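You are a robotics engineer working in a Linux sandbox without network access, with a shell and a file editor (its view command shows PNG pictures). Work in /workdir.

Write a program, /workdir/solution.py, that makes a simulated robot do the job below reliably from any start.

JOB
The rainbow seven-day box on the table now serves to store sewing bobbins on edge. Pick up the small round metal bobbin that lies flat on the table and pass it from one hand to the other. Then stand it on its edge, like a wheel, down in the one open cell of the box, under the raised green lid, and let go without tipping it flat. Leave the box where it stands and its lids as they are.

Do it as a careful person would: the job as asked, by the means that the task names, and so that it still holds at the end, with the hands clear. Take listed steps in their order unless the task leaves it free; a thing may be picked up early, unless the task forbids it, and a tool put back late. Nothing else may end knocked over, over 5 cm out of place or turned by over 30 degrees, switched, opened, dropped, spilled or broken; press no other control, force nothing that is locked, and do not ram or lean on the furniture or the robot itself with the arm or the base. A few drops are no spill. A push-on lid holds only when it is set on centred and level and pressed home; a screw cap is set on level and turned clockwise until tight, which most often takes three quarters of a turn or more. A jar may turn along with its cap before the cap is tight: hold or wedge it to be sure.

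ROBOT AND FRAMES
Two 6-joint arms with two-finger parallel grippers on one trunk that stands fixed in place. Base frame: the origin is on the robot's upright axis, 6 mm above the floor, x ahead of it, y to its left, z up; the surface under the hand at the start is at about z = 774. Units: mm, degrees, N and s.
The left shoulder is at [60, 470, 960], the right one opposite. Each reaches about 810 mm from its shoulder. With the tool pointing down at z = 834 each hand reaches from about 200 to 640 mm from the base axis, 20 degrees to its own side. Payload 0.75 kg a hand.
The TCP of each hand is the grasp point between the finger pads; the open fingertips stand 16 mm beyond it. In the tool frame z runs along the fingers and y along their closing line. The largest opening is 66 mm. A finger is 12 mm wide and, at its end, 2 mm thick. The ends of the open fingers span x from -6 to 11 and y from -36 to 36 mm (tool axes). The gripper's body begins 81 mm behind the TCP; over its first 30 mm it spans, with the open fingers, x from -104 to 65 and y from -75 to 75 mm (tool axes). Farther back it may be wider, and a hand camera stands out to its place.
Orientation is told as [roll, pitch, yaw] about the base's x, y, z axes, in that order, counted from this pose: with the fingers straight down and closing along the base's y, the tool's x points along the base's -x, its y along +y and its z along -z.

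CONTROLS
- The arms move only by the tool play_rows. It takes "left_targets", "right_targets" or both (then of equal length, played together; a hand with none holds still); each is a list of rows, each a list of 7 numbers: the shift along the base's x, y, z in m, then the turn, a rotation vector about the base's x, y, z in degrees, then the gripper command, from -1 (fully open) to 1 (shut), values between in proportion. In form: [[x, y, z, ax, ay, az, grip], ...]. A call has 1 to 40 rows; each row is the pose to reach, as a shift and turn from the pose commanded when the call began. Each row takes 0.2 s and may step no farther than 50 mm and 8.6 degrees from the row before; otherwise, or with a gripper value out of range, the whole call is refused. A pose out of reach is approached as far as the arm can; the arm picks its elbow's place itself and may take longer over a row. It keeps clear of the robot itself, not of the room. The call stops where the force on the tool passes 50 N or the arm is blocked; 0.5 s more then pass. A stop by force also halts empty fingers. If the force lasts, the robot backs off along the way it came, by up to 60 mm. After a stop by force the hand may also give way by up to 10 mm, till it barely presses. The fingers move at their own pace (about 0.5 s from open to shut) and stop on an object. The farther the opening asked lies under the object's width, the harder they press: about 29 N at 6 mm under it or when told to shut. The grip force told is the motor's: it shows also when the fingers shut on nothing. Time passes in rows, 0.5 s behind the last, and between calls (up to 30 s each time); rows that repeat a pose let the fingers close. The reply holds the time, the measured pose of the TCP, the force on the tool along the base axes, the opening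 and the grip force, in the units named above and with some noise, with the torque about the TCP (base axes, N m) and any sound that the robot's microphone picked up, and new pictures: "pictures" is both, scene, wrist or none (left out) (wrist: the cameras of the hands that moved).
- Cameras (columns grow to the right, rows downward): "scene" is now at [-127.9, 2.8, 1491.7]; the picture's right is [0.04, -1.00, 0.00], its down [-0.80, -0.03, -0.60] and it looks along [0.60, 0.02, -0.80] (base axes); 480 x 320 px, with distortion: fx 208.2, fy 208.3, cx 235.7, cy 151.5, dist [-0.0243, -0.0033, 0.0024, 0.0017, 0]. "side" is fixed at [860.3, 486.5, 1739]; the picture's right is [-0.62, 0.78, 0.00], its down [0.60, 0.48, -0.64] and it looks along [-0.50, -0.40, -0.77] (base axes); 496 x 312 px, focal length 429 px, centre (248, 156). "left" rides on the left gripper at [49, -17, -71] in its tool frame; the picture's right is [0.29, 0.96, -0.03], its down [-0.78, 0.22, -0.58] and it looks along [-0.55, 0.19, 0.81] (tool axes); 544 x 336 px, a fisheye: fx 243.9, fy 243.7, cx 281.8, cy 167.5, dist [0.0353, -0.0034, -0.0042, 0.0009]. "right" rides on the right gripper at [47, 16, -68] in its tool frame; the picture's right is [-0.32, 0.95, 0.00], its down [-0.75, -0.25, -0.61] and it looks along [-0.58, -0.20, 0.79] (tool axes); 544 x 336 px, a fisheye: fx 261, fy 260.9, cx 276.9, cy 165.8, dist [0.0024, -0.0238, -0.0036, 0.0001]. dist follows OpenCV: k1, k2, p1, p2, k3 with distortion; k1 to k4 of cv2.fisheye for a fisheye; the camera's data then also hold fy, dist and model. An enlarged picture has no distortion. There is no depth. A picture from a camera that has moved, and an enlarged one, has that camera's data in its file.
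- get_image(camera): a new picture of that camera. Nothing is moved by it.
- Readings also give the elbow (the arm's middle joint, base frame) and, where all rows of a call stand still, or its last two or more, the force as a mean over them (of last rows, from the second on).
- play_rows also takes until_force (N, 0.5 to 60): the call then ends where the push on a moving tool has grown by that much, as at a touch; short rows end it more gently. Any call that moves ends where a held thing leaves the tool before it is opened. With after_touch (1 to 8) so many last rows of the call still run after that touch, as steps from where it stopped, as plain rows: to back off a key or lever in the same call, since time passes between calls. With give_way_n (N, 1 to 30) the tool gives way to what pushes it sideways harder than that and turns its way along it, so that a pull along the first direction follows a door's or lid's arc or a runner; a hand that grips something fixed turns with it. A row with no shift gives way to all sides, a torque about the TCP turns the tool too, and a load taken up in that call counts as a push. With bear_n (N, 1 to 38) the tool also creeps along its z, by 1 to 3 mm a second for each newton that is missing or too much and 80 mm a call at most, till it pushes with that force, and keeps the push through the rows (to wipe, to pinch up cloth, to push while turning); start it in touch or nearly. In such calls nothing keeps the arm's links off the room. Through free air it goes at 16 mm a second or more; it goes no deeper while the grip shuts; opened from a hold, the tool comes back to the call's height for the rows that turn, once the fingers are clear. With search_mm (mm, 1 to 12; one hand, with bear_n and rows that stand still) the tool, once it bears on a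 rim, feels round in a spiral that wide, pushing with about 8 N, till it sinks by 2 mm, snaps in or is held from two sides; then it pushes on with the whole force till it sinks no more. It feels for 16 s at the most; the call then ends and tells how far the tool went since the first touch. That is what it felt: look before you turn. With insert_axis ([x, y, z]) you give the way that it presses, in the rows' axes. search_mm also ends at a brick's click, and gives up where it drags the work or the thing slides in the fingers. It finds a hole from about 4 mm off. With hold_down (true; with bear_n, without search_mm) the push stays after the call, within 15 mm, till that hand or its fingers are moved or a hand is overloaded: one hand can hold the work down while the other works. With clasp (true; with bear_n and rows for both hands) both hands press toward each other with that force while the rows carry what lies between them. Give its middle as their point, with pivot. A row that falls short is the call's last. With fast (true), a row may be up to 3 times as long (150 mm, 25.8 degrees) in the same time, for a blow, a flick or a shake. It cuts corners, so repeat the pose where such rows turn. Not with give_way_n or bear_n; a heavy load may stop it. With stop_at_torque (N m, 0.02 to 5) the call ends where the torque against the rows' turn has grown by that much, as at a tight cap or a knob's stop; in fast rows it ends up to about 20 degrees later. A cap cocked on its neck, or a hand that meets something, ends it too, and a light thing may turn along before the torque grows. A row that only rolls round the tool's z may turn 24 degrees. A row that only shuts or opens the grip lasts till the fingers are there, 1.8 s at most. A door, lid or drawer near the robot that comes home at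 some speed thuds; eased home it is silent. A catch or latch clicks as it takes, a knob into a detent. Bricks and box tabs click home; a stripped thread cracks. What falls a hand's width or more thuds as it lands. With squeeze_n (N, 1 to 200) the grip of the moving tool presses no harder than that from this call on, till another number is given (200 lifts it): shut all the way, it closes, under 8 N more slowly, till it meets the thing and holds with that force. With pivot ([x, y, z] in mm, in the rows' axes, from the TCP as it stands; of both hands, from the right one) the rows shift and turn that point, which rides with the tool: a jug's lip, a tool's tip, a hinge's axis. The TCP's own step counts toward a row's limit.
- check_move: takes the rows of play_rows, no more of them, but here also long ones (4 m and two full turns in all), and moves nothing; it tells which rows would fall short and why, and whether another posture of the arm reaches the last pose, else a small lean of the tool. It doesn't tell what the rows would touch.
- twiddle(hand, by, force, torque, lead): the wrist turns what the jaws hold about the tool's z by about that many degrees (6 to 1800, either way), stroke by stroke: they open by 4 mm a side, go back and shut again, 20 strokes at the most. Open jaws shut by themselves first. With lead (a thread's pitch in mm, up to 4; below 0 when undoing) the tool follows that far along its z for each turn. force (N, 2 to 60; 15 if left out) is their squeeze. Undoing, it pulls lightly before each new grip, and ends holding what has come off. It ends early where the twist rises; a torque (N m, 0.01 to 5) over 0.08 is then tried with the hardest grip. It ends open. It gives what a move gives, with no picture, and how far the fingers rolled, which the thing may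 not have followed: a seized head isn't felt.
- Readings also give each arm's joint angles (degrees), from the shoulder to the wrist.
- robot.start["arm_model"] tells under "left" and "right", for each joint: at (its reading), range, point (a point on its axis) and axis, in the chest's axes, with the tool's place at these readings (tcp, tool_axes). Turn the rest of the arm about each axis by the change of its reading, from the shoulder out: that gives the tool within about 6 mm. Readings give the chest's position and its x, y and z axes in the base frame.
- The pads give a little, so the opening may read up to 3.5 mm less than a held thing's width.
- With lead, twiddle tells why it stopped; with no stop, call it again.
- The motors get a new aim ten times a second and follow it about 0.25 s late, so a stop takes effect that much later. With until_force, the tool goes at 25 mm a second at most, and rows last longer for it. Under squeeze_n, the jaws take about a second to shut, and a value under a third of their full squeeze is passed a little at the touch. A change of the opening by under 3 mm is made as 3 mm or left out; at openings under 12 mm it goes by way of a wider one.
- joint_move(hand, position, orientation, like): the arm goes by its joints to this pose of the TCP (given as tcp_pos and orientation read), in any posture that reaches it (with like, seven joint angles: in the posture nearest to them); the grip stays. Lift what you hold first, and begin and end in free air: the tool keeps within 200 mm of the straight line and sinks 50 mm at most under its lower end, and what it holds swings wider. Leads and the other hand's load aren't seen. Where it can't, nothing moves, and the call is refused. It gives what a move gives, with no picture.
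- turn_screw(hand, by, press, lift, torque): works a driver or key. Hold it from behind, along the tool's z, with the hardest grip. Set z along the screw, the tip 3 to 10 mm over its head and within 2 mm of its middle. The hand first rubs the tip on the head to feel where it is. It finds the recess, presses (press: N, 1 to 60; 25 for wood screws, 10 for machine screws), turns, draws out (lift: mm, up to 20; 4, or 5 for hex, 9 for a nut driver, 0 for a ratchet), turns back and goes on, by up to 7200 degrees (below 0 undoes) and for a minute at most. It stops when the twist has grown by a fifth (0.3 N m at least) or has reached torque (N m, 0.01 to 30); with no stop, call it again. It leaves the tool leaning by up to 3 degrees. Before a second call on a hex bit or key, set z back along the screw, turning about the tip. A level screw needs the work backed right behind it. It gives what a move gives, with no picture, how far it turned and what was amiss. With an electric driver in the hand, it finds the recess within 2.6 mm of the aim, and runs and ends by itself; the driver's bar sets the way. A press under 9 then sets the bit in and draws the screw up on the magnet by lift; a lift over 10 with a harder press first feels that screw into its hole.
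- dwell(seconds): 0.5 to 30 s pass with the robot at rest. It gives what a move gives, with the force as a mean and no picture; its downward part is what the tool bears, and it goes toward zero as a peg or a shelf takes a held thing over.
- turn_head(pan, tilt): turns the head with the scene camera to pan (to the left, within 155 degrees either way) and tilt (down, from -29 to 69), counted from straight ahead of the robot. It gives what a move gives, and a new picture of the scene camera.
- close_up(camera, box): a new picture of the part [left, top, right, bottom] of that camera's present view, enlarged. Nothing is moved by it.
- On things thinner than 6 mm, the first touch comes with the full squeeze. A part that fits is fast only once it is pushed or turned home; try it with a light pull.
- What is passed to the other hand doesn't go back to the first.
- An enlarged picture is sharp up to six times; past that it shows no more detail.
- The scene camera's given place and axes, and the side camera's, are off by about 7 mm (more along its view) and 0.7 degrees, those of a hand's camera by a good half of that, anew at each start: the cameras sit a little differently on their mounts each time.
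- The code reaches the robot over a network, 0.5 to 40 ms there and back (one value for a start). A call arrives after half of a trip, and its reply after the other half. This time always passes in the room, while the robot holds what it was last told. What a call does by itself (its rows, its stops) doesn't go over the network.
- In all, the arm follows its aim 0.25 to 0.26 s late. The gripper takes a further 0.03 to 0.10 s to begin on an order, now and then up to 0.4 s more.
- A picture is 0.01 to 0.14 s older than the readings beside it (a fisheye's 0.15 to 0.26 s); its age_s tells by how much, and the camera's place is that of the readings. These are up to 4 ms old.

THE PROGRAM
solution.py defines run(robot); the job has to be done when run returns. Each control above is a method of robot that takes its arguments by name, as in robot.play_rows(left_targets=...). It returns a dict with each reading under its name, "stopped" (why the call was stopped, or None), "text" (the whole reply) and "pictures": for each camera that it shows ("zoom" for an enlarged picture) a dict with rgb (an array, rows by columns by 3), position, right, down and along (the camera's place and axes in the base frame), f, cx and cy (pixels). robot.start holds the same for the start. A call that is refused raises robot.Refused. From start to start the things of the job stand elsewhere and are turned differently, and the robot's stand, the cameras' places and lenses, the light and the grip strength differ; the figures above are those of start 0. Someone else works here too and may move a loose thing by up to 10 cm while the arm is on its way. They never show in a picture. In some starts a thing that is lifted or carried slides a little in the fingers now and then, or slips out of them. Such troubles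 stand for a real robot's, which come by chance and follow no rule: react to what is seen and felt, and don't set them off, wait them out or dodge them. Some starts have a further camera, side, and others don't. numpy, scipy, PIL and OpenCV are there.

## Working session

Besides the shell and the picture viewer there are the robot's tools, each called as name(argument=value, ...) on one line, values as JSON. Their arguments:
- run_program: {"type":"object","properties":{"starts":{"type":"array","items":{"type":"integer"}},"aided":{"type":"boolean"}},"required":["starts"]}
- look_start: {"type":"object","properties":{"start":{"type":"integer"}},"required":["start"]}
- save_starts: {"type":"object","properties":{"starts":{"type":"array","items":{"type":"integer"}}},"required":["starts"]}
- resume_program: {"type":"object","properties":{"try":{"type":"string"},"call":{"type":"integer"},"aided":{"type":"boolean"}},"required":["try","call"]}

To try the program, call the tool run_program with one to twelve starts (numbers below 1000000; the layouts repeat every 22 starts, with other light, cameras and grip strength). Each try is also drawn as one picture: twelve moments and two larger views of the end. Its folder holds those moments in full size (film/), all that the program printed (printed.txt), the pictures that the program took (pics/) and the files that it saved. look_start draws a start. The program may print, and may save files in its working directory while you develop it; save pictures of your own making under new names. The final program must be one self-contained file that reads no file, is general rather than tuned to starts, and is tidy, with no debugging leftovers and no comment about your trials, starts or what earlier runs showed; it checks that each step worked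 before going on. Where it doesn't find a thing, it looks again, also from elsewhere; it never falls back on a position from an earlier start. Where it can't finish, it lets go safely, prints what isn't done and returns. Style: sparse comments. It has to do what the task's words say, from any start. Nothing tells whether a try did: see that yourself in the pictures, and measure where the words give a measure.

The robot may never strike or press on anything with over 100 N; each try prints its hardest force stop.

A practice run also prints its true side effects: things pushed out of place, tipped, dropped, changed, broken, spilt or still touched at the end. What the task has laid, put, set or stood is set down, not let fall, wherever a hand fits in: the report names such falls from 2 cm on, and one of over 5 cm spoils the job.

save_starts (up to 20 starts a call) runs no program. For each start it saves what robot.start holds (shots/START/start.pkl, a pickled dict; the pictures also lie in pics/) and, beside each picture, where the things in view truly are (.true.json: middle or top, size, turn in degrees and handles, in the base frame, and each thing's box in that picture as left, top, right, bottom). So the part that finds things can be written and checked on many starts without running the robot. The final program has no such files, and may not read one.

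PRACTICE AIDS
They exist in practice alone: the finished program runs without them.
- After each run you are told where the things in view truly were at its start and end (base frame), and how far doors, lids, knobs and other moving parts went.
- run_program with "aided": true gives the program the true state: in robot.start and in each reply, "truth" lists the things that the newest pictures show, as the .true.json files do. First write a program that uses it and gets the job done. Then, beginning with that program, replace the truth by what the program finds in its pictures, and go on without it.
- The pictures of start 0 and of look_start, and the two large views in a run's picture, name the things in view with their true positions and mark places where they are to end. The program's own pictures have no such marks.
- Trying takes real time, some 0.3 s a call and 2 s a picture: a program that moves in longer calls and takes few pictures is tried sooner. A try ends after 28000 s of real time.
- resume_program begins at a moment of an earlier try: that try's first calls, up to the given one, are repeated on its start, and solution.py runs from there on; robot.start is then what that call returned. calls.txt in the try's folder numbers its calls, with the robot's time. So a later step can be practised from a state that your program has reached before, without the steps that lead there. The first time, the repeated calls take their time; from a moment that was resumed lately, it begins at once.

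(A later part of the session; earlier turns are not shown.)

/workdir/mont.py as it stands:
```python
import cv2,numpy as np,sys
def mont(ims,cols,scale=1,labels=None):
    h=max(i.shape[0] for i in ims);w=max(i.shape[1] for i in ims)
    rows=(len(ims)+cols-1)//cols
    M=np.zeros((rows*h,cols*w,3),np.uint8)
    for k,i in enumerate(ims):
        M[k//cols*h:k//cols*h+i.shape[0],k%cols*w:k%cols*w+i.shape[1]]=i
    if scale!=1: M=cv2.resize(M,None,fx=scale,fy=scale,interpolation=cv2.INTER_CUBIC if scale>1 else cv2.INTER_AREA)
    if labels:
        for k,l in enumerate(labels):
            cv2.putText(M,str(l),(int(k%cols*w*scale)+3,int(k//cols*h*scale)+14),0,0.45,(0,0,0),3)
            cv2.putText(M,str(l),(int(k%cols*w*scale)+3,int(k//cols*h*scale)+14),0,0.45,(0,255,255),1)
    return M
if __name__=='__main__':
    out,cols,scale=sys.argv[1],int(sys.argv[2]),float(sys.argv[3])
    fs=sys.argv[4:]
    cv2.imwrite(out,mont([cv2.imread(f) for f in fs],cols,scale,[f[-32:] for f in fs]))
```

View /workdir/v/a.png

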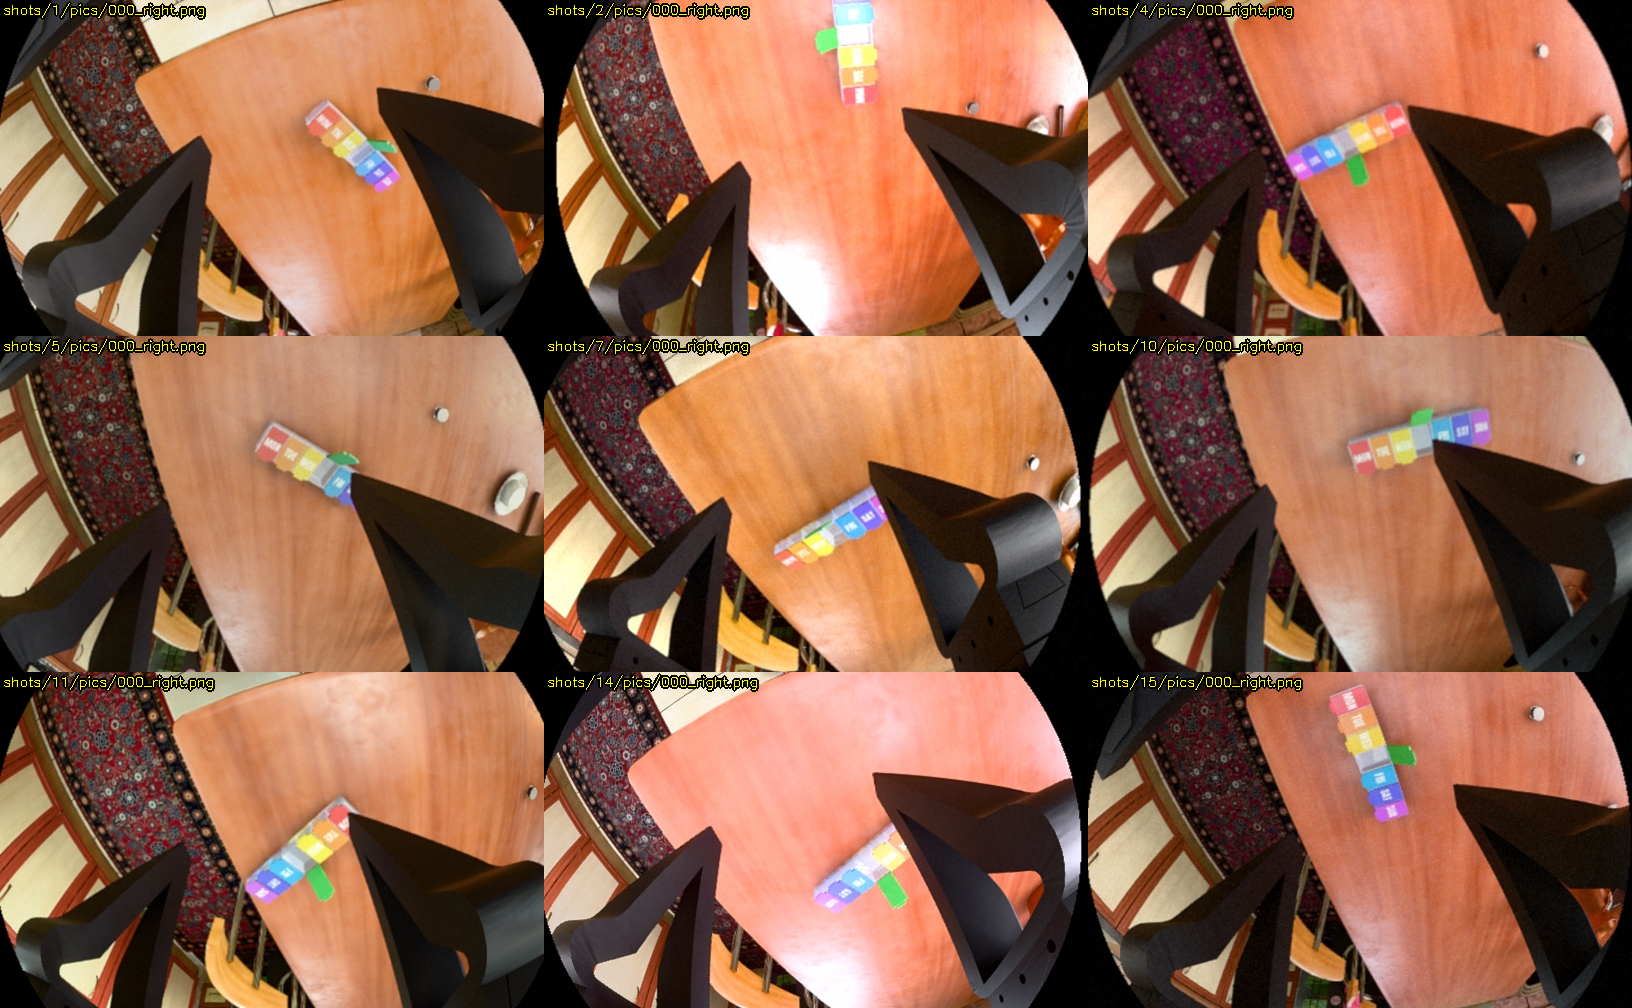

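View /workdir/v/b.png

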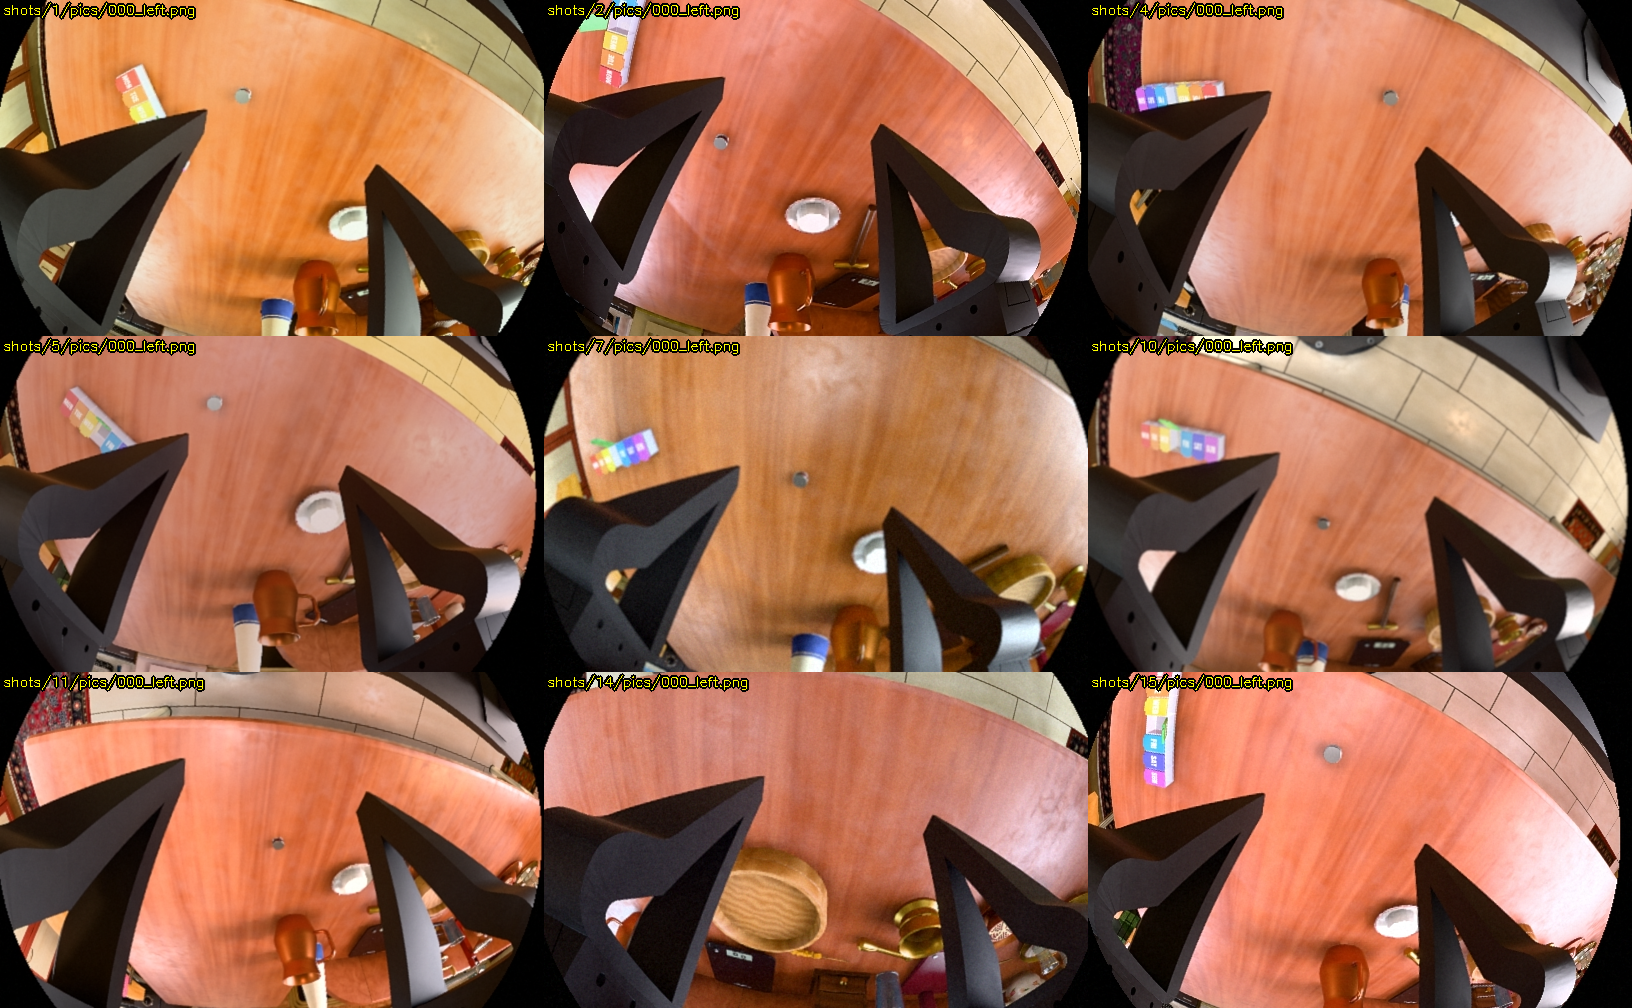

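View /workdir/v/c.png

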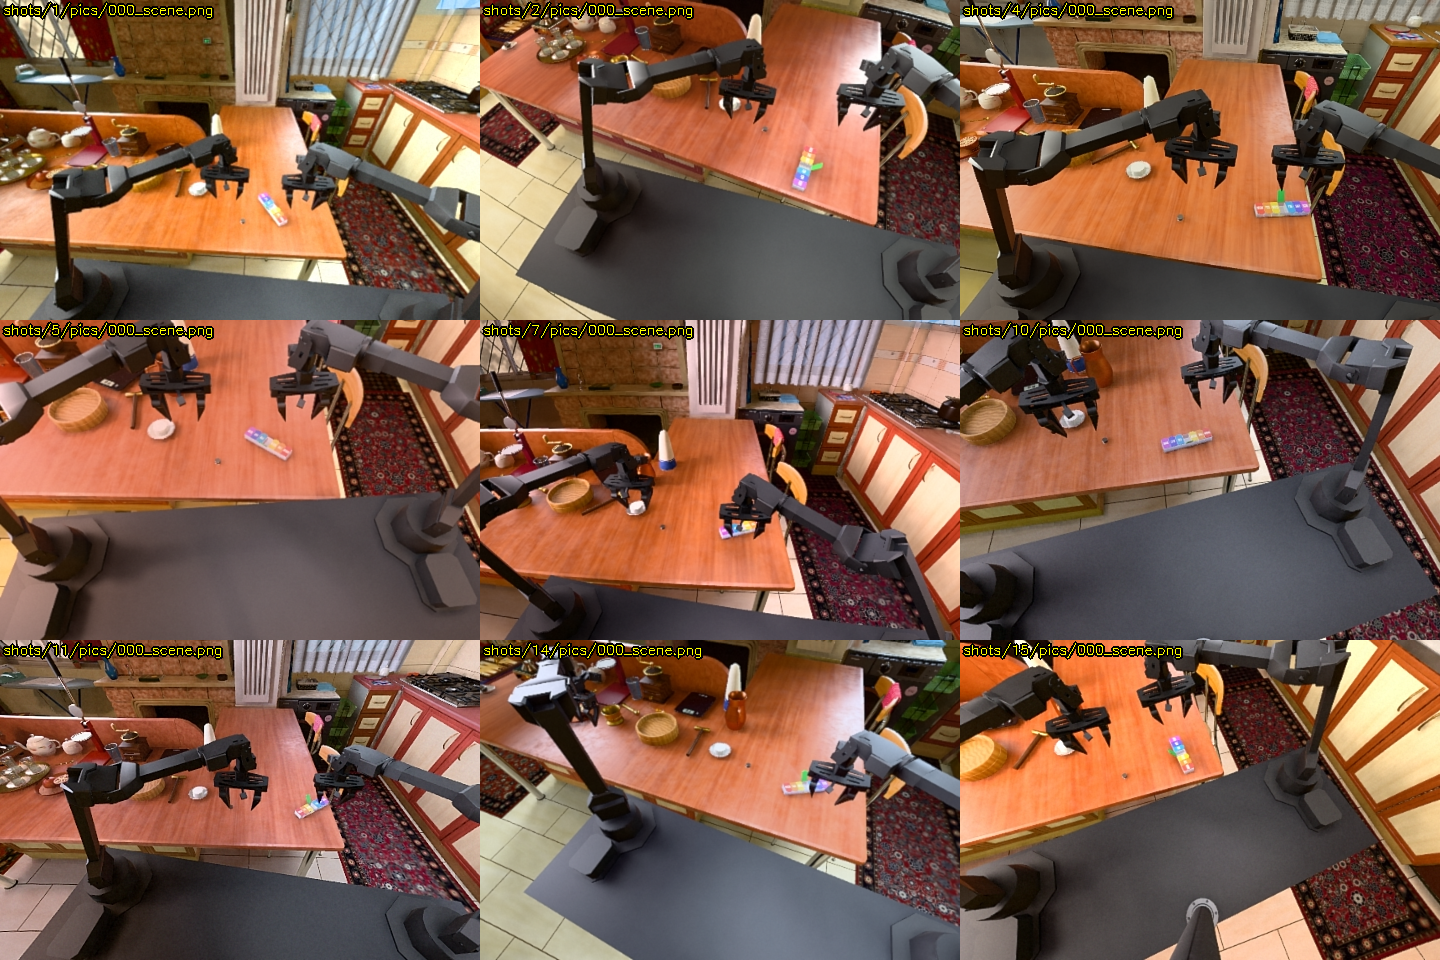

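View /workdir/v/d.png

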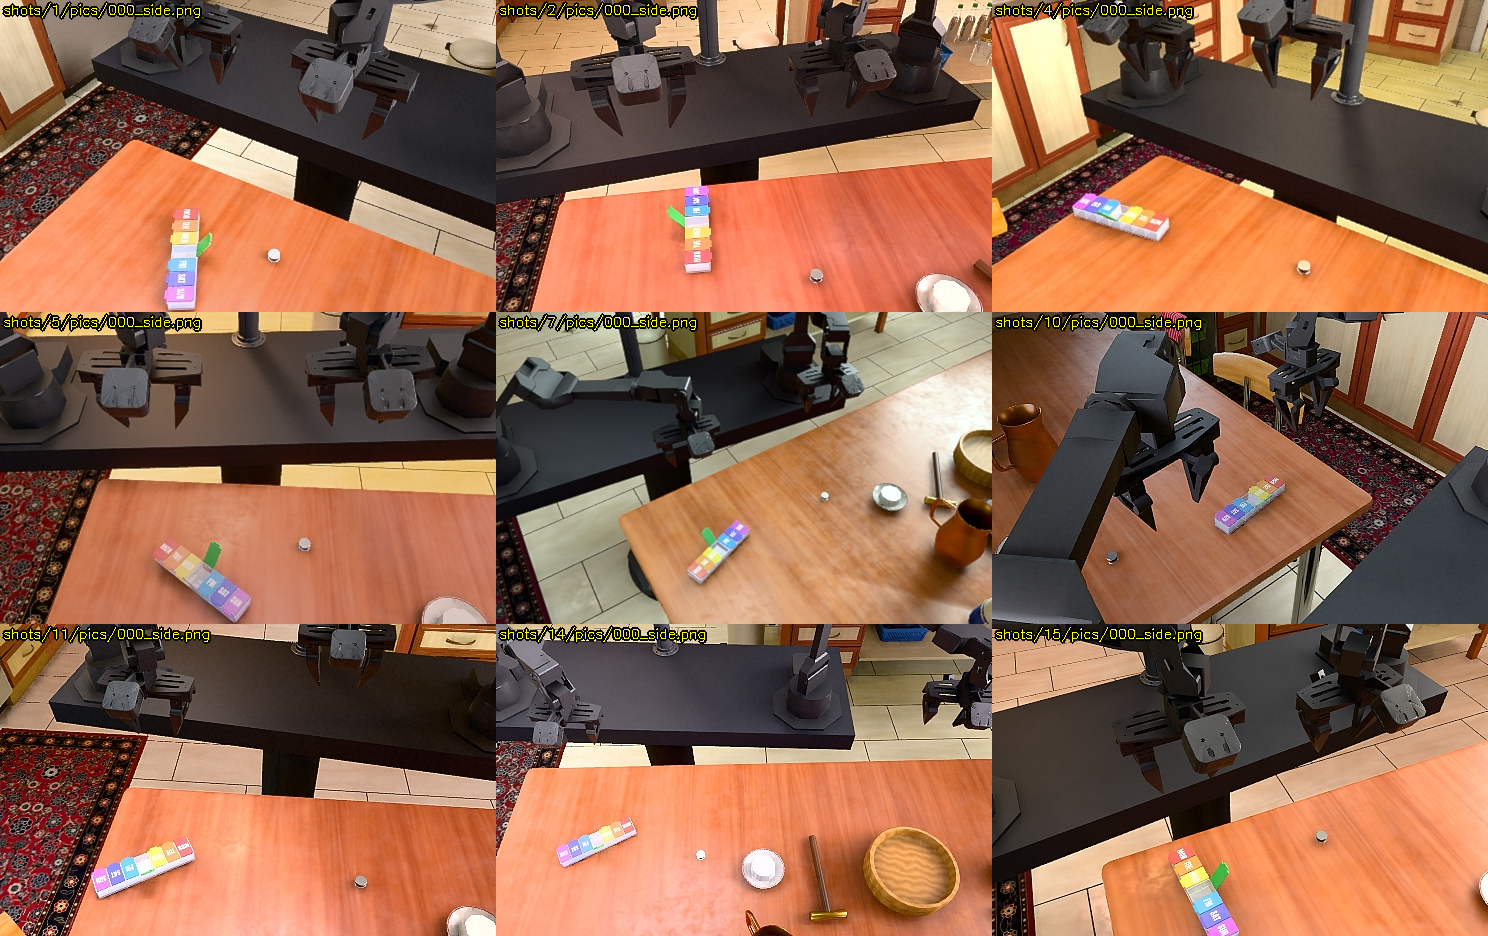

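```bash
cd /workdir; mkdir -p dev; cat > dev/base0.py <<'E'
import numpy as np, cv2, pickle, time
from scipy.spatial.transform import Rotation as Rot
R0=np.diag([-1.,1,-1])
def ori(e): return Rot.from_euler('xyz',e,degrees=True).as_matrix()@R0
class Rig:
    def __init__(s,robot):
        s.r=robot; s.last=robot.start; s.grip={'left':-1.,'right':-1.}; s.log=[('start',robot.start)]; s.T={}
        s.note('start',robot.start,False)
    def note(s,tag,rep,add=True):
        if 'left_tcp_pos' in rep: s.last=rep
        if add: s.log.append((tag,rep))
        tr=rep.get('truth')
        if tr:
            for t in (tr['things'] if isinstance(tr,dict) else tr): s.T[t['name']]=t
        return rep
    def pose(s,h): return np.array(s.last[h+'_tcp_pos'],float), ori(s.last[h+'_orientation'])
    def rows(s,h,dp,dr,n,hold=0):
        return [list(dp*min(1,(i+1)/n)/1000)+list(dr*min(1,(i+1)/n))+[s.grip[h]] for i in range(n+hold)]
    def go(s,step=30,hold=0,tag='go',kw={},**tg):
        D={}
        for h,(p,R) in tg.items():
            p0,Rc=s.pose(h)
            D[h]=(np.array(p)-p0,Rot.from_matrix(R@Rc.T).as_rotvec(degrees=True))
        n=int(max(max(np.ceil(np.linalg.norm(a)/step),np.ceil(np.linalg.norm(b)/7),1) for a,b in D.values()))
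        rep=s.note(tag,s.r.play_rows(**{h+'_targets':s.rows(h,a,b,n,hold) for h,(a,b) in D.items()},**kw))
        for h,(p,R) in tg.items():
            p0,Rc=s.pose(h)
            print(tag,h,'n',n,'err',np.round(p0-p,1),np.round(Rot.from_matrix(Rc@R.T).as_rotvec(degrees=True),1),'F',rep[h+'_contact_force'],'q',rep[h+'_joint angles'],rep['stopped'],'t',rep['time'])
        return rep
    def shift(s,h,dp,n=1,hold=0,tag='shift',**kw):
        p0,R=s.pose(h)
        rep=s.note(tag,s.r.play_rows(**{h+'_targets':s.rows(h,np.array(dp,float),np.zeros(3),n,hold)},**kw))
        p1,R1=s.pose(h)
        print(tag,h,np.round(dp,1),'moved',np.round(p1-p0,1),np.round(Rot.from_matrix(R1@R.T).as_rotvec(degrees=True),1),'at',p1,'F',rep[h+'_contact_force'],'open',rep[h+'_opening'],rep[h+'_finger_force'],rep['stopped'],'t',rep['time'])
        return rep
    def jaws(s,h,mm,**kw):
        s.grip[h]=float(np.clip(1-2*mm/66,-1,1))
        return s.shift(h,[0,0,0],1,1,tag='jaws %g'%mm,**kw)
    def pic(s,c,tag='pic'): return s.note(tag,s.r.get_image(camera=c))['pictures'][c]
    def zoom(s,c,box,tag='zoom'): return s.note(tag,s.r.close_up(camera=c,box=[int(round(b)) for b in box]))['pictures']['zoom']
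    def save(s): pickle.dump(s.log,open('log.pkl','wb'))
def project(c,P):
    P=np.atleast_2d(P)-c['position']; x,y,z=P@c['right'],P@c['down'],P@c['along']
    if c.get('model')=='fisheye':
        r=np.hypot(x,y)+1e-9; t=np.arctan2(r,z); k=c['dist']; d=t*(1+k[0]*t**2+k[1]*t**4+k[2]*t**6+k[3]*t**8)/r
        a,b=x*d,y*d
    else:
        a,b=x/z,y/z
        if 'dist' in c:
            k=c['dist'];r2=a*a+b*b;g=1+k[0]*r2+k[1]*r2**2+k[4]*r2**3
            a,b=a*g+2*k[2]*a*b+k[3]*(r2+2*a*a),b*g+k[2]*(r2+2*b*b)+2*k[3]*a*b
    return np.stack([c['cx']+c['f']*a,c['cy']+c.get('fy',c['f'])*b],-1)
E
cat > dev/e1.py <<'E'
def run(robot):
    g=Rig(robot)
    try: main(g,robot)
    finally: g.save()
def main(g,robot):
    print(type(robot.start['truth']))
    b=np.array(g.T['bobbin']['centre']); c=np.array(g.T['pill box']['centre']); yaw=g.T['pill box']['yaw']
    tl=(b+[0,0,70],ori([0,0,0])); tr=(c+[0,0,70],ori([0,0,yaw]))
    for i in range(4): rep=g.go(left=tl,right=tr)
    print(rep['text'])
    for h,t in(('left',b),('right',c)):
        p=g.pic(h,'hover'); u=project(p,t)[0]
        z=g.zoom(h,[u[0]-45,u[1]-45,u[0]+45,u[1]+45],'hoverz'); print({k:(v if k!='rgb' else v.shape) for k,v in z.items()})
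        print(g.log[-1][1]['text'])
        for o in (40,21,0):
            g.jaws(h,o); p=g.pic(h,'open%d'%o)
            P,R=g.pose(h); u=project(p,P+R@[0,0,12])[0]
            z=g.zoom(h,[u[0]-80,max(0,u[1]-50),u[0]+80,u[1]+50],'openz%d'%o); print(z['rgb'].shape,z['f'])
    for d in ([1,0,0],[1,0,0],[1,0,0],[1,0,0],[2,0,0],[-2,0,0],[-2,0,0],[-2,0,0],[-2,0,0],[0,2,0],[0,2,0],[0,2,0],[0,-2,0],[0,-2,0],[0,-2,0],[0,0,-2],[0,0,-2],[0,0,-2],[0,0,-2],[0,0,2],[0,0,2],[0,0,2],[0,0,2]):
        g.shift('right',d)
    g.jaws('left',40)
    g.go(left=(b+[0,0,35],ori([0,0,0]))); 
    p=g.pic('left','low'); u=project(p,b)[0]
    z=g.zoom('left',[u[0]-80,max(0,u[1]-60),u[0]+80,u[1]+60],'lowz')
    for cam in('side','scene'):
        p=g.pic(cam); 
        for t in (b,c):
            u=project(p,t+[0,0,30])[0]; g.zoom(cam,[u[0]-35,u[1]-35,u[0]+35,u[1]+35])
E
cat dev/base0.py dev/e1.py > solution.py
```

```text
(no output)
```

run_program(starts=[1], aided=true)

```text
start 1: the program ran to its end; ended at 30 s after 59 calls; force stops 0; side effects: none; picture: runs/003_start1/film.png
truly, at the start (base frame, mm): bobbin middle [423.0, 49.0, 777.0], turned -90.0 degrees; thursday cell of the pill box top [501.0, -81.0, 774.0], turned 32.0 degrees; monday lid of the pill box middle [436.0, -124.0, 796.0], turned to -0.0 degrees (shut 0.0, open 125.0); tuesday lid of the pill box middle [458.0, -110.0, 796.0], turned to -0.0 degrees (shut 0.0, open 125.0); thursday lid of the pill box middle [483.0, -52.0, 813.0], turned to 125.0 degrees (shut 0.0, open 125.0); wednesday lid of the pill box middle [480.0, -96.0, 796.0], turned to -0.0 degrees (shut 0.0, open 125.0); pill box middle [501.0, -81.0, 783.0], turned 32.0 degrees; friday lid of the pill box middle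 [524.0, -68.0, 796.0], turned to -0.0 degrees (shut 0.0, open 125.0); saturday lid of the pill box middle [546.0, -54.0, 796.0], turned to -0.0 degrees (shut 0.0, open 125.0); sunday lid of the pill box middle [568.0, -40.0, 796.0], turned to -0.0 degrees (shut 0.0, open 125.0); sugar loaf slice middle [593.0, 296.0, 788.0], turned -86.0 degrees; saucer middle [593.0, 296.0, 781.0], turned -109.0 degrees
truly, at the end (base frame, mm): bobbin middle [423.0, 49.0, 777.0], turned -90.0 degrees; thursday cell of the pill box top [501.0, -81.0, 774.0], turned 32.0 degrees; wednesday lid of the pill box middle [480.0, -96.0, 796.0], turned to -0.0 degrees (shut 0.0, open 125.0); thursday lid of the pill box middle [483.0, -52.0, 813.0], turned to 125.0 degrees (shut 0.0, open 125.0); friday lid of the pill box middle [524.0, -68.0, 796.0], turned to -0.0 degrees (shut 0.0, open 125.0); pill box middle [501.0, -81.0, 783.0], turned 32.0 degrees; tuesday lid of the pill box middle [458.0, -110.0, 796.0], turned to -0.0 degrees (shut 0.0, open 125.0); saturday lid of the pill box middle [546.0, -54.0, 796.0], turned to -0.0 degrees (shut 0.0, open 125.0); monday lid of the pill box middle [436.0, -124.0, 796.0], turned to -0.0 degrees (shut 0.0, open 125.0); sunday lid of the pill box middle [568.0, -40.0, 796.0], turned to -0.0 degrees (shut 0.0, open 125.0); sugar loaf slice middle [593.0, 296.0, 788.0], turned -86.0 degrees; saucer middle [593.0, 296.0, 781.0], turned -109.0 degrees; copper jug middle [763.0, 296.0, 853.0], turned 13.0 degrees; sugar hammer middle [636.0, 408.0, 783.0], turned 9.0 degrees
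truly, parts that move: monday lid of the pill box turns from 0 (shut) to 125 (open) degrees: -0 at the start, -0 to -0 on the way, -0 at the end; tuesday lid of the pill box turns from 0 (shut) to 125 (open) degrees: -0 at the start, -0 to -0 on the way, -0 at the end; thursday lid of the pill box turns from 0 (shut) to 125 (open) degrees: 125 at the start, 125 to 125 on the way, 125 at the end; wednesday lid of the pill box turns from 0 (shut) to 125 (open) degrees: -0 at the start, -0 to -0 on the way, -0 at the end; friday lid of the pill box turns from 0 (shut) to 125 (open) degrees: -0 at the start, -0 to -0 on the way, -0 at the end; saturday lid of the pill box turns from 0 (shut) to 125 (open) degrees: -0 at the start, -0 to -0 on the way, -0 at the end; sunday lid of the pill box turns from 0 (shut) to 125 (open) degrees: -0 at the start, -0 to -0 on the way, -0 at the end
6.8] F [12.3, 11.1, 2.8] open 0.0 25.8 None t 15.9
shift right [-2  0  0] moved [-2.8 -2.1 -8.9] [-0.6  0.7  0. ] at [500.1 -83.1 837.9] F [21.1, 18.6, 0.5] open 0.0 24.7 None t 16.6
shift right [-2  0  0] moved [-2.5 -1.4 -7.6] [-0.5  0.5  0. ] at [497.6 -84.5 830.3] F [28.0, 24.3, -2.4] open 0.0 25.9 None t 17.3
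shift right [-2  0  0] moved [-2.   0.2 -0.7] [-0.1  0.1  0. ] at [495.6 -84.3 829.6] F [27.9, 23.6, -2.7] open 0.0 25.9 None t 18.0
shift right [0 2 0] moved [-0.5  1.3  0.2] [ 0.1 -0.1  0.1] at [495.1 -83.  829.8] F [-3.6, -4.5, -8.3] open 0.0 25.4 None t 18.7
shift right [0 2 0] moved [1.1 2.5 5.6] [ 0.4 -0.5 -0.1] at [496.2 -80.5 835.4] F [-5.3, -5.5, -5.1] open 0.0 25.9 None t 19.4
shift right [0 2 0] moved [0.2 2.1 4.3] [ 0.2 -0.3  0.1] at [496.4 -78.4 839.7] F [-13.0, -12.2, -4.5] open 0.0 25.9 None t 20.1
shift right [ 0 -2  0] moved [-0.2 -0.1 -0.1] [-0.1  0.1 -0. ] at [496.2 -78.5 839.6] F [19.1, 16.5, 0.6] open 0.0 25.8 None t 20.8
shift right [ 0 -2  0] moved [-2.5 -2.3 -8. ] [-0.5  0.6  0. ] at [493.7 -80.8 831.6] F [26.5, 23.7, -2.1] open 0.0 25.7 None t 21.5
shift right [ 0 -2  0] moved [-0.8 -1.6 -2.2] [-0.2  0.1 -0.1] at [492.9 -82.4 829.4] F [28.2, 25.0, -2.3] open 0.0 25.3 None t 22.2
shift right [ 0  0 -2] moved [ 0.3 -0.5  0.2] [0. 0. 0.] at [493.2 -82.9 829.6] F [7.6, 7.3, -4.6] open 0.0 26.0 None t 22.9
shift right [ 0  0 -2] moved [ 0.6  0.1 -2. ] [ 0.2 -0.1 -0. ] at [493.8 -82.8 827.6] F [25.2, 23.2, -2.5] open 0.0 26.6 None t 23.6
shift right [ 0  0 -2] moved [0.5 0.1 0. ] [ 0.1 -0.1 -0. ] at [494.3 -82.7 827.6] F [18.5, 17.7, -1.7] open 0.0 25.7 None t 24.3
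shift right [ 0  0 -2] moved [-0.1 -0.2 -2.4] [0. 0. 0.] at [494.2 -82.9 825.2] F [24.3, 22.3, -2.4] open 0.0 25.8 None t 25.0
shift right [0 0 2] moved [ 0.   0.  -0.1] [0. 0. 0.] at [494.2 -82.9 825.1] F [21.6, 20.3, -3.9] open 0.0 26.1 None t 25.7
shift right [0 0 2] moved [-0.1 -0.1  0. ] [0. 0. 0.] at [494.1 -83.  825.1] F [10.4, 10.7, -5.6] open 0.0 25.6 None t 26.4
shift right [0 0 2] moved [-0.6 -0.3 -0.1] [-0.2  0.3 -0. ] at [493.5 -83.3 825. ] F [8.5, 8.3, -6.5] open 0.0 26.2 None t 27.1
shift right [0 0 2] moved [-0.3 -0.2  2.4] [-0.1 -0.1  0. ] at [493.2 -83.5 827.4] F [0.1, 0.8, -7.4] open 0.0 25.7 None t 27.8
jaws 40 left [0 0 0] moved [-0.6  0.4 -1.6] [0. 0. 0.] at [423.6  49.3 845.1] F [-1.7, 2.2, -1.1] open 40.2 0.0 None t 29.5
go left n 2 err [ 1.  -1.1  8.2] [-0.5 -0.5  0.2] F [5.3, -4.8, 4.9] q [49.2, 50.0, 0.0, 56.9, 0.0, 72.4, 49.4] None t 30.4
```

```bash
cd /workdir; ls runs/003_start1 runs/003_start1/pics; cut -c1-260 runs/003_start1/printed.txt | head -120
```

```text
runs/003_start1:
calls.txt
film
film.png
log.pkl
pics
printed.txt
solution.py

runs/003_start1/pics:
000_left.json
000_left.png
000_right.json
000_right.png
000_scene.json
000_scene.png
000_side.json
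000_side.png
006_left.json
006_left.png
007_zoom.json
007_zoom.png
009_left.json
009_left.png
010_zoom.json
010_zoom.png
012_left.json
012_left.png
013_zoom.json
013_zoom.png
015_left.json
015_left.png
016_zoom.json
016_zoom.png
017_right.json
017_right.png
018_zoom.json
018_zoom.png
020_right.json
020_right.png
021_zoom.json
021_zoom.png
024_right.json
024_right.png
025_zoom.json
025_zoom.png
027_right.json
027_right.png
028_zoom.json
028_zoom.png
057_left.json
057_left.png
058_zoom.json
058_zoom.png
059_side.json
059_side.png
060_zoom.json
060_zoom.png
061_zoom.json
061_zoom.png
062_scene.json
062_scene.png
063_zoom.json
063_zoom.png
064_zoom.json
064_zoom.png
<class 'list'>
go left n 9 err [-2.7  2.   2.8] [-0.2 -0.2 -0.1] F [-5.3, 4.6, 3.1] q [49.3, 47.1, 0.0, 56.6, 0.0, 76.0, 49.2] None t 2.6
go right n 9 err [-2.1 -1.6 -3.1] [0.2 0.7 0.1] F [9.6, 8.6, 3.1] q [41.2, 58.7, 0.0, 34.3, 0.6, 87.5, 9.1] None t 2.6
go left n 1 err [-1.2  1.  -0.6] [-0.1 -0.2 -0.2] F [-18.6, 19.3, -0.5] q [49.3, 47.8, 0.0, 56.0, 0.0, 76.0, 49.1] None t 3.4
go right n 1 err [ 1.  -0.7  2.8] [0.3 0.2 0.2] F [-24.2, -21.6, -1.6] q [41.2, 59.3, 0.0, 31.8, 0.3, 88.8, 9.0] None t 3.4
go left n 1 err [1.  0.3 0.1] [ 0.1  0.2 -0. ] F [-19.5, 21.8, -1.0] q [49.1, 48.6, 0.0, 54.3, 0.1, 77.3, 49.1] None t 4.1
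go right n 1 err [ 1.1 -0.1  0.2] [ 0.2  0.  -0.3] F [7.9, 6.3, 4.4] q [41.3, 59.4, 0.0, 32.2, 0.2, 88.3, 9.5] None t 4.1
go left n 1 err [ 1.2  0.  -0.3] [0.1 0.2 0.2] F [-10.1, 12.4, 1.0] q [49.1, 48.8, 0.0, 54.1, 0.1, 77.4, 49.2] None t 5.0
go right n 1 err [0.9 0.1 0. ] [-0.1 -0.2 -0.1] F [-5.4, -4.7, 1.6] q [41.5, 59.4, 0.0, 32.3, -0.2, 88.3, 9.6] None t 5.0
time: 5.0
left_tcp_pos: [424.2, 49.0, 846.7]
left_orientation: [0.1, 0.2, 0.2]
left_contact_force: [-10.1, 12.4, 1.0]
left_moment: [0.03, -0.04, -0.01]
left_opening: 65.9
left_finger_force: 0.1
left_joint angles: [49.1, 48.8, 0.0, 54.1, 0.1, 77.4, 49.2]
left_elbow: [233.0, 270.1, 1113.1]
right_tcp_pos: [501.9, -80.9, 853.0]
right_orientation: [-0.2, -0.1, 31.9]
right_contact_force: [-5.4, -4.7, 1.6]
right_moment: [0.18, -0.03, -0.05]
right_opening: 65.9
right_finger_force: 0.1
right_joint angles: [41.5, 59.4, 0.0, 32.3, -0.2, 88.3, 9.6]
right_elbow: [276.1, -279.2, 1061.0]
left joints allow a turn about the tool's z of: [220.0, -120.0]
right joints allow a turn about the tool's z of: [160.0, -180.0]
chest position: [0.2, 0.0, 960.0]
chest axes: [[1.0, 0.0, 0.0], [0.0, 1.0, 0.0], [0.0, 0.0, 1.0]]
head pan, tilt: [5.8, 36.5]
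{'position': array([374.5,  34.1, 913.1]), 'right': array([-0.2969,  0.9506, -0.0911]), 'down': array([0.7437, 0.2899, 0.6024]), 'along': array([ 0.599 ,  0.1111, -0.793 ]), 'f': 1350.3, 'cx': 144.6, 'cy': 700.6, 'age_s': 0.234, 'rgb': (544, 544, 3)}
5.28 times; it has an f, cx and cy of its own
jaws 40 left [0 0 0] moved [0. 0. 0.] [0. 0. 0.] at [424.2  49.  846.7] F [-3.9, 3.4, 2.6] open 40.2 0.2 None t 6.2
(544, 544, 3) 814.6
jaws 21 left [0 0 0] moved [0. 0. 0.] [0. 0. 0.] at [424.2  49.  846.7] F [-4.2, 4.2, 2.6] open 21.1 0.0 None t 7.3
(544, 544, 3) 814.6
jaws 0 left [0 0 0] moved [0. 0. 0.] [0. 0. 0.] at [424.2  49.  846.7] F [-4.2, 4.0, 3.2] open 0.0 25.4 None t 8.4
(544, 544, 3) 814.6
{'position': array([451.6, -97.9, 917.8]), 'right': array([-0.2486,  0.9685, -0.0132]), 'down': array([0.7461, 0.2001, 0.6349]), 'along': array([ 0.6176,  0.148 , -0.7725]), 'f': 1326.3, 'cx': 209.0, 'cy': 732.3, 'age_s': 0.202, 'rgb': (544, 544, 3)}
5.27 times; it has an f, cx and cy of its own
jaws 40 right [0 0 0] moved [-1.3 -1.4 -5.5] [-0.4  0.2 -0.1] at [500.6 -82.3 847.5] F [12.2, 10.4, 3.3] open 40.2 0.0 None t 9.6
(544, 544, 3) 803.9
jaws 21 right [0 0 0] moved [-0.1  0.1  0. ] [0. 0. 0.] at [500.5 -82.2 847.5] F [-3.8, -4.3, -0.3] open 21.1 0.1 None t 10.5
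(544, 544, 3) 803.9
jaws 0 right [0 0 0] moved [-0.1  0.1  0. ] [ 0.1  0.1 -0. ] at [500.4 -82.1 847.5] F [-3.5, -3.8, 0.0] open 0.0 25.5 None t 11.6
(544, 544, 3) 803.9
shift right [1 0 0] moved [0.4 0.2 2.2] [ 0.1 -0.1  0. ] at [500.8 -81.9 849.7] F [-20.7, -17.8, -2.3] open 0.0 25.9 None t 12.4
shift right [1 0 0] moved [1.  1.2 3.8] [ 0.3 -0.3  0.1] at [501.8 -80.7 853.5] F [-23.8, -21.2, -1.2] open 0.0 26.6 None t 13.1
shift right [1 0 0] moved [ 0.3  0.3 -0.7] [-0.1  0.  -0. ] at [502.1 -80.4 852.8] F [-24.6, -21.5, -0.9] open 0.0 25.5 None t 13.8
shift right [1 0 0] moved [0.5 0.3 0.5] [0.1 0.1 0. ] at [502.6 -80.1 853.3] F [-23.3, -20.9, -1.4] open 0.0 25.9 None t 14.5
shift right [2 0 0] moved [ 1.6  0.9 -0.4] [ 0.1 -0.1 -0.1] at [504.2 -79.2 852.9] F [-25.3, -19.9, -2.2] open 0.0 25.6 None t 15.2
shift right [-2  0  0] moved [-1.3 -1.8 -6.1] [-0.5  0.5  0. ] at [502.9 -81.  846.8] F [12.3, 11.1, 2.8] open 0.0 25.8 None t 15.9
shift right [-2  0  0] moved [-2.8 -2.1 -8.9] [-0.6  0.7  0. ] at [500.1 -83.1 837.9] F [21.1, 18.6, 0.5] open 0.0 24.7 None t 16.6
shift right [-2  0  0] moved [-2.5 -1.4 -7.6] [-0.5  0.5  0. ] at [497.6 -84.5 830.3] F [28.0, 24.3, -2.4] open 0.0 25.9 None t 17.3
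shift right [-2  0  0] moved [-2.   0.2 -0.7] [-0.1  0.1  0. ] at [495.6 -84.3 829.6] F [27.9, 23.6, -2.7] open 0.0 25.9 None t 18.0
shift right [0 2 0] moved [-0.5  1.3  0.2] [ 0.1 -0.1  0.1] at [495.1 -83.  829.8] F [-3.6, -4.5, -8.3] open 0.0 25.4 None t 18.7
shift right [0 2 0] moved [1.1 2.5 5.6] [ 0.4 -0.5 -0.1] at [496.2 -80.5 835.4] F [-5.3, -5.5, -5.1] open 0.0 25.9 None t 19.4
shift right [0 2 0] moved [0.2 2.1 4.3] [ 0.2 -0.3  0.1] at [496.4 -78.4 839.7] F [-13.0, -12.2, -4.5] open 0.0 25.9 None t 20.1
shift right [ 0 -2  0] moved [-0.2 -0.1 -0.1] [-0.1  0.1 -0. ] at [496.2 -78.5 839.6] F [19.1, 16.5, 0.6] open 0.0 25.8 None t 20.8
shift right [ 0 -2  0] moved [-2.5 -2.3 -8. ] [-0.5  0.6  0. ] at [493.7 -80.8 831.6] F [26.5, 23.7, -2.1] open 0.0 25.7 None t 21.5
shift right [ 0 -2  0] moved [-0.8 -1.6 -2.2] [-0.2  0.1 -0.1] at [492.9 -82.4 829.4] F [28.2, 25.0, -2.3] open 0.0 25.3 None t 22.2
shift right [ 0  0 -2] moved [ 0.3 -0.5  0.2] [0. 0. 0.] at [493.2 -82.9 829.6] F [7.6, 7.3, -4.6] open 0.0 26.0 None t 22.9
shift right [ 0  0 -2] moved [ 0.6  0.1 -2. ] [ 0.2 -0.1 -0. ] at [493.8 -82.8 827.6] F [25.2, 23.2, -2.5] open 0.0 26.6 None t 23.6
shift right [ 0  0 -2] moved [0.5 0.1 0. ] [ 0.1 -0.1 -0. ] at [494.3 -82.7 827.6] F [18.5, 17.7, -1.7] open 0.0 25.7 None t 24.3
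shift right [ 0  0 -2] moved [-0.1 -0.2 -2.4] [0. 0. 0.] at [494.2 -82.9 825.2] F [24.3, 22.3, -2.4] open 0.0 25.8 None t 25.0
shift right [0 0 2] moved [ 0.   0.  -0.1] [0. 0. 0.] at [494.2 -82.9 825.1] F [21.6, 20.3, -3.9] open 0.0 26.1 None t 25.7
shift right [0 0 2] moved [-0.1 -0.1  0. ] [0. 0. 0.] at [494.1 -83.  825.1] F [10.4, 10.7, -5.6] open 0.0 25.6 None t 26.4
shift right [0 0 2] moved [-0.6 -0.3 -0.1] [-0.2  0.3 -0. ] at [493.5 -83.3 825. ] F [8.5, 8.3, -6.5] open 0.0 26.2 None t 27.1
shift right [0 0 2] moved [-0.3 -0.2  2.4] [-0.1 -0.1  0. ] at [493.2 -83.5 827.4] F [0.1, 0.8, -7.4] open 0.0 25.7 None t 27.8
jaws 40 left [0 0 0] moved [-0.6  0.4 -1.6] [0. 0. 0.] at [423.6  49.3 845.1] F [-1.7, 2.2, -1.1] open 40.2 0.0 None t 29.5
go left n 2 err [ 1.  -1.1  8.2] [-0.5 -0.5  0.2] F [5.3, -4.8, 4.9] q [49.2, 50.0, 0.0, 56.9, 0.0, 72.4, 49.4] None t 30.4
```

View /workdir/runs/003_start1/film.png

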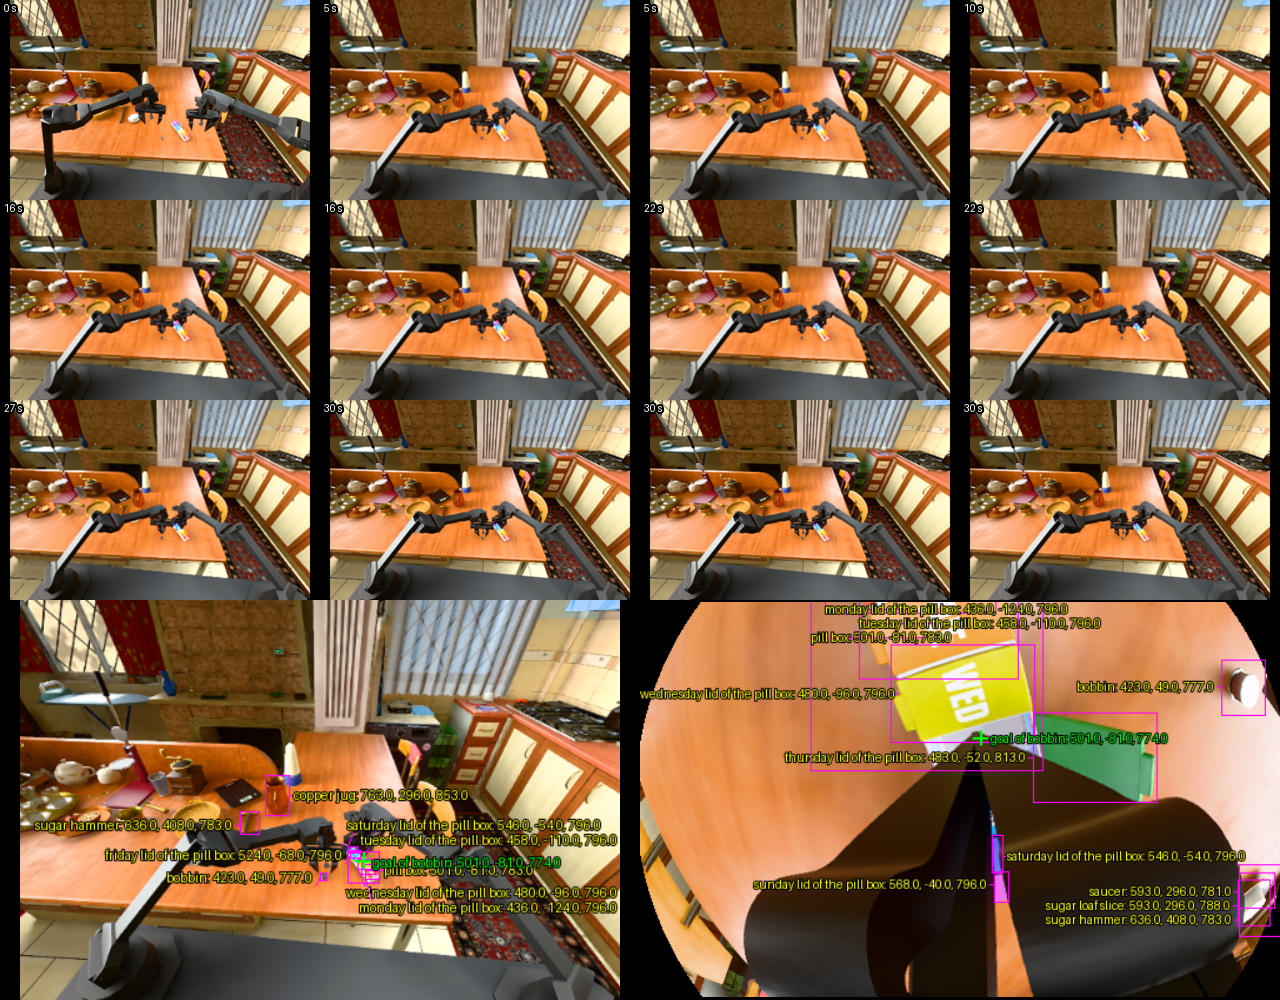

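```bash
cd /workdir; P=runs/003_start1/pics; python3 mont.py v/a.png 3 0.9 $P/{007,013,016,018,025,058}_zoom.png;  python3 mont.py v/b.png 2 1 $P/{060,061}_zoom.png $P/006_left.png $P/017_right.png; head -20 runs/003_start1/calls.txt | cut -c1-200
```

```text
1 2.6 s play_rows
2 3.4 s play_rows
3 4.1 s play_rows
4 5.0 s play_rows
5 5.0 s get_image
6 5.0 s close_up
7 6.2 s play_rows
8 6.2 s get_image
9 6.2 s close_up
10 7.3 s play_rows
11 7.3 s get_image
12 7.3 s close_up
13 8.4 s play_rows
14 8.4 s get_image
15 8.4 s close_up
16 8.4 s get_image
17 8.5 s close_up
18 9.6 s play_rows
19 9.6 s get_image
20 9.6 s close_up
```

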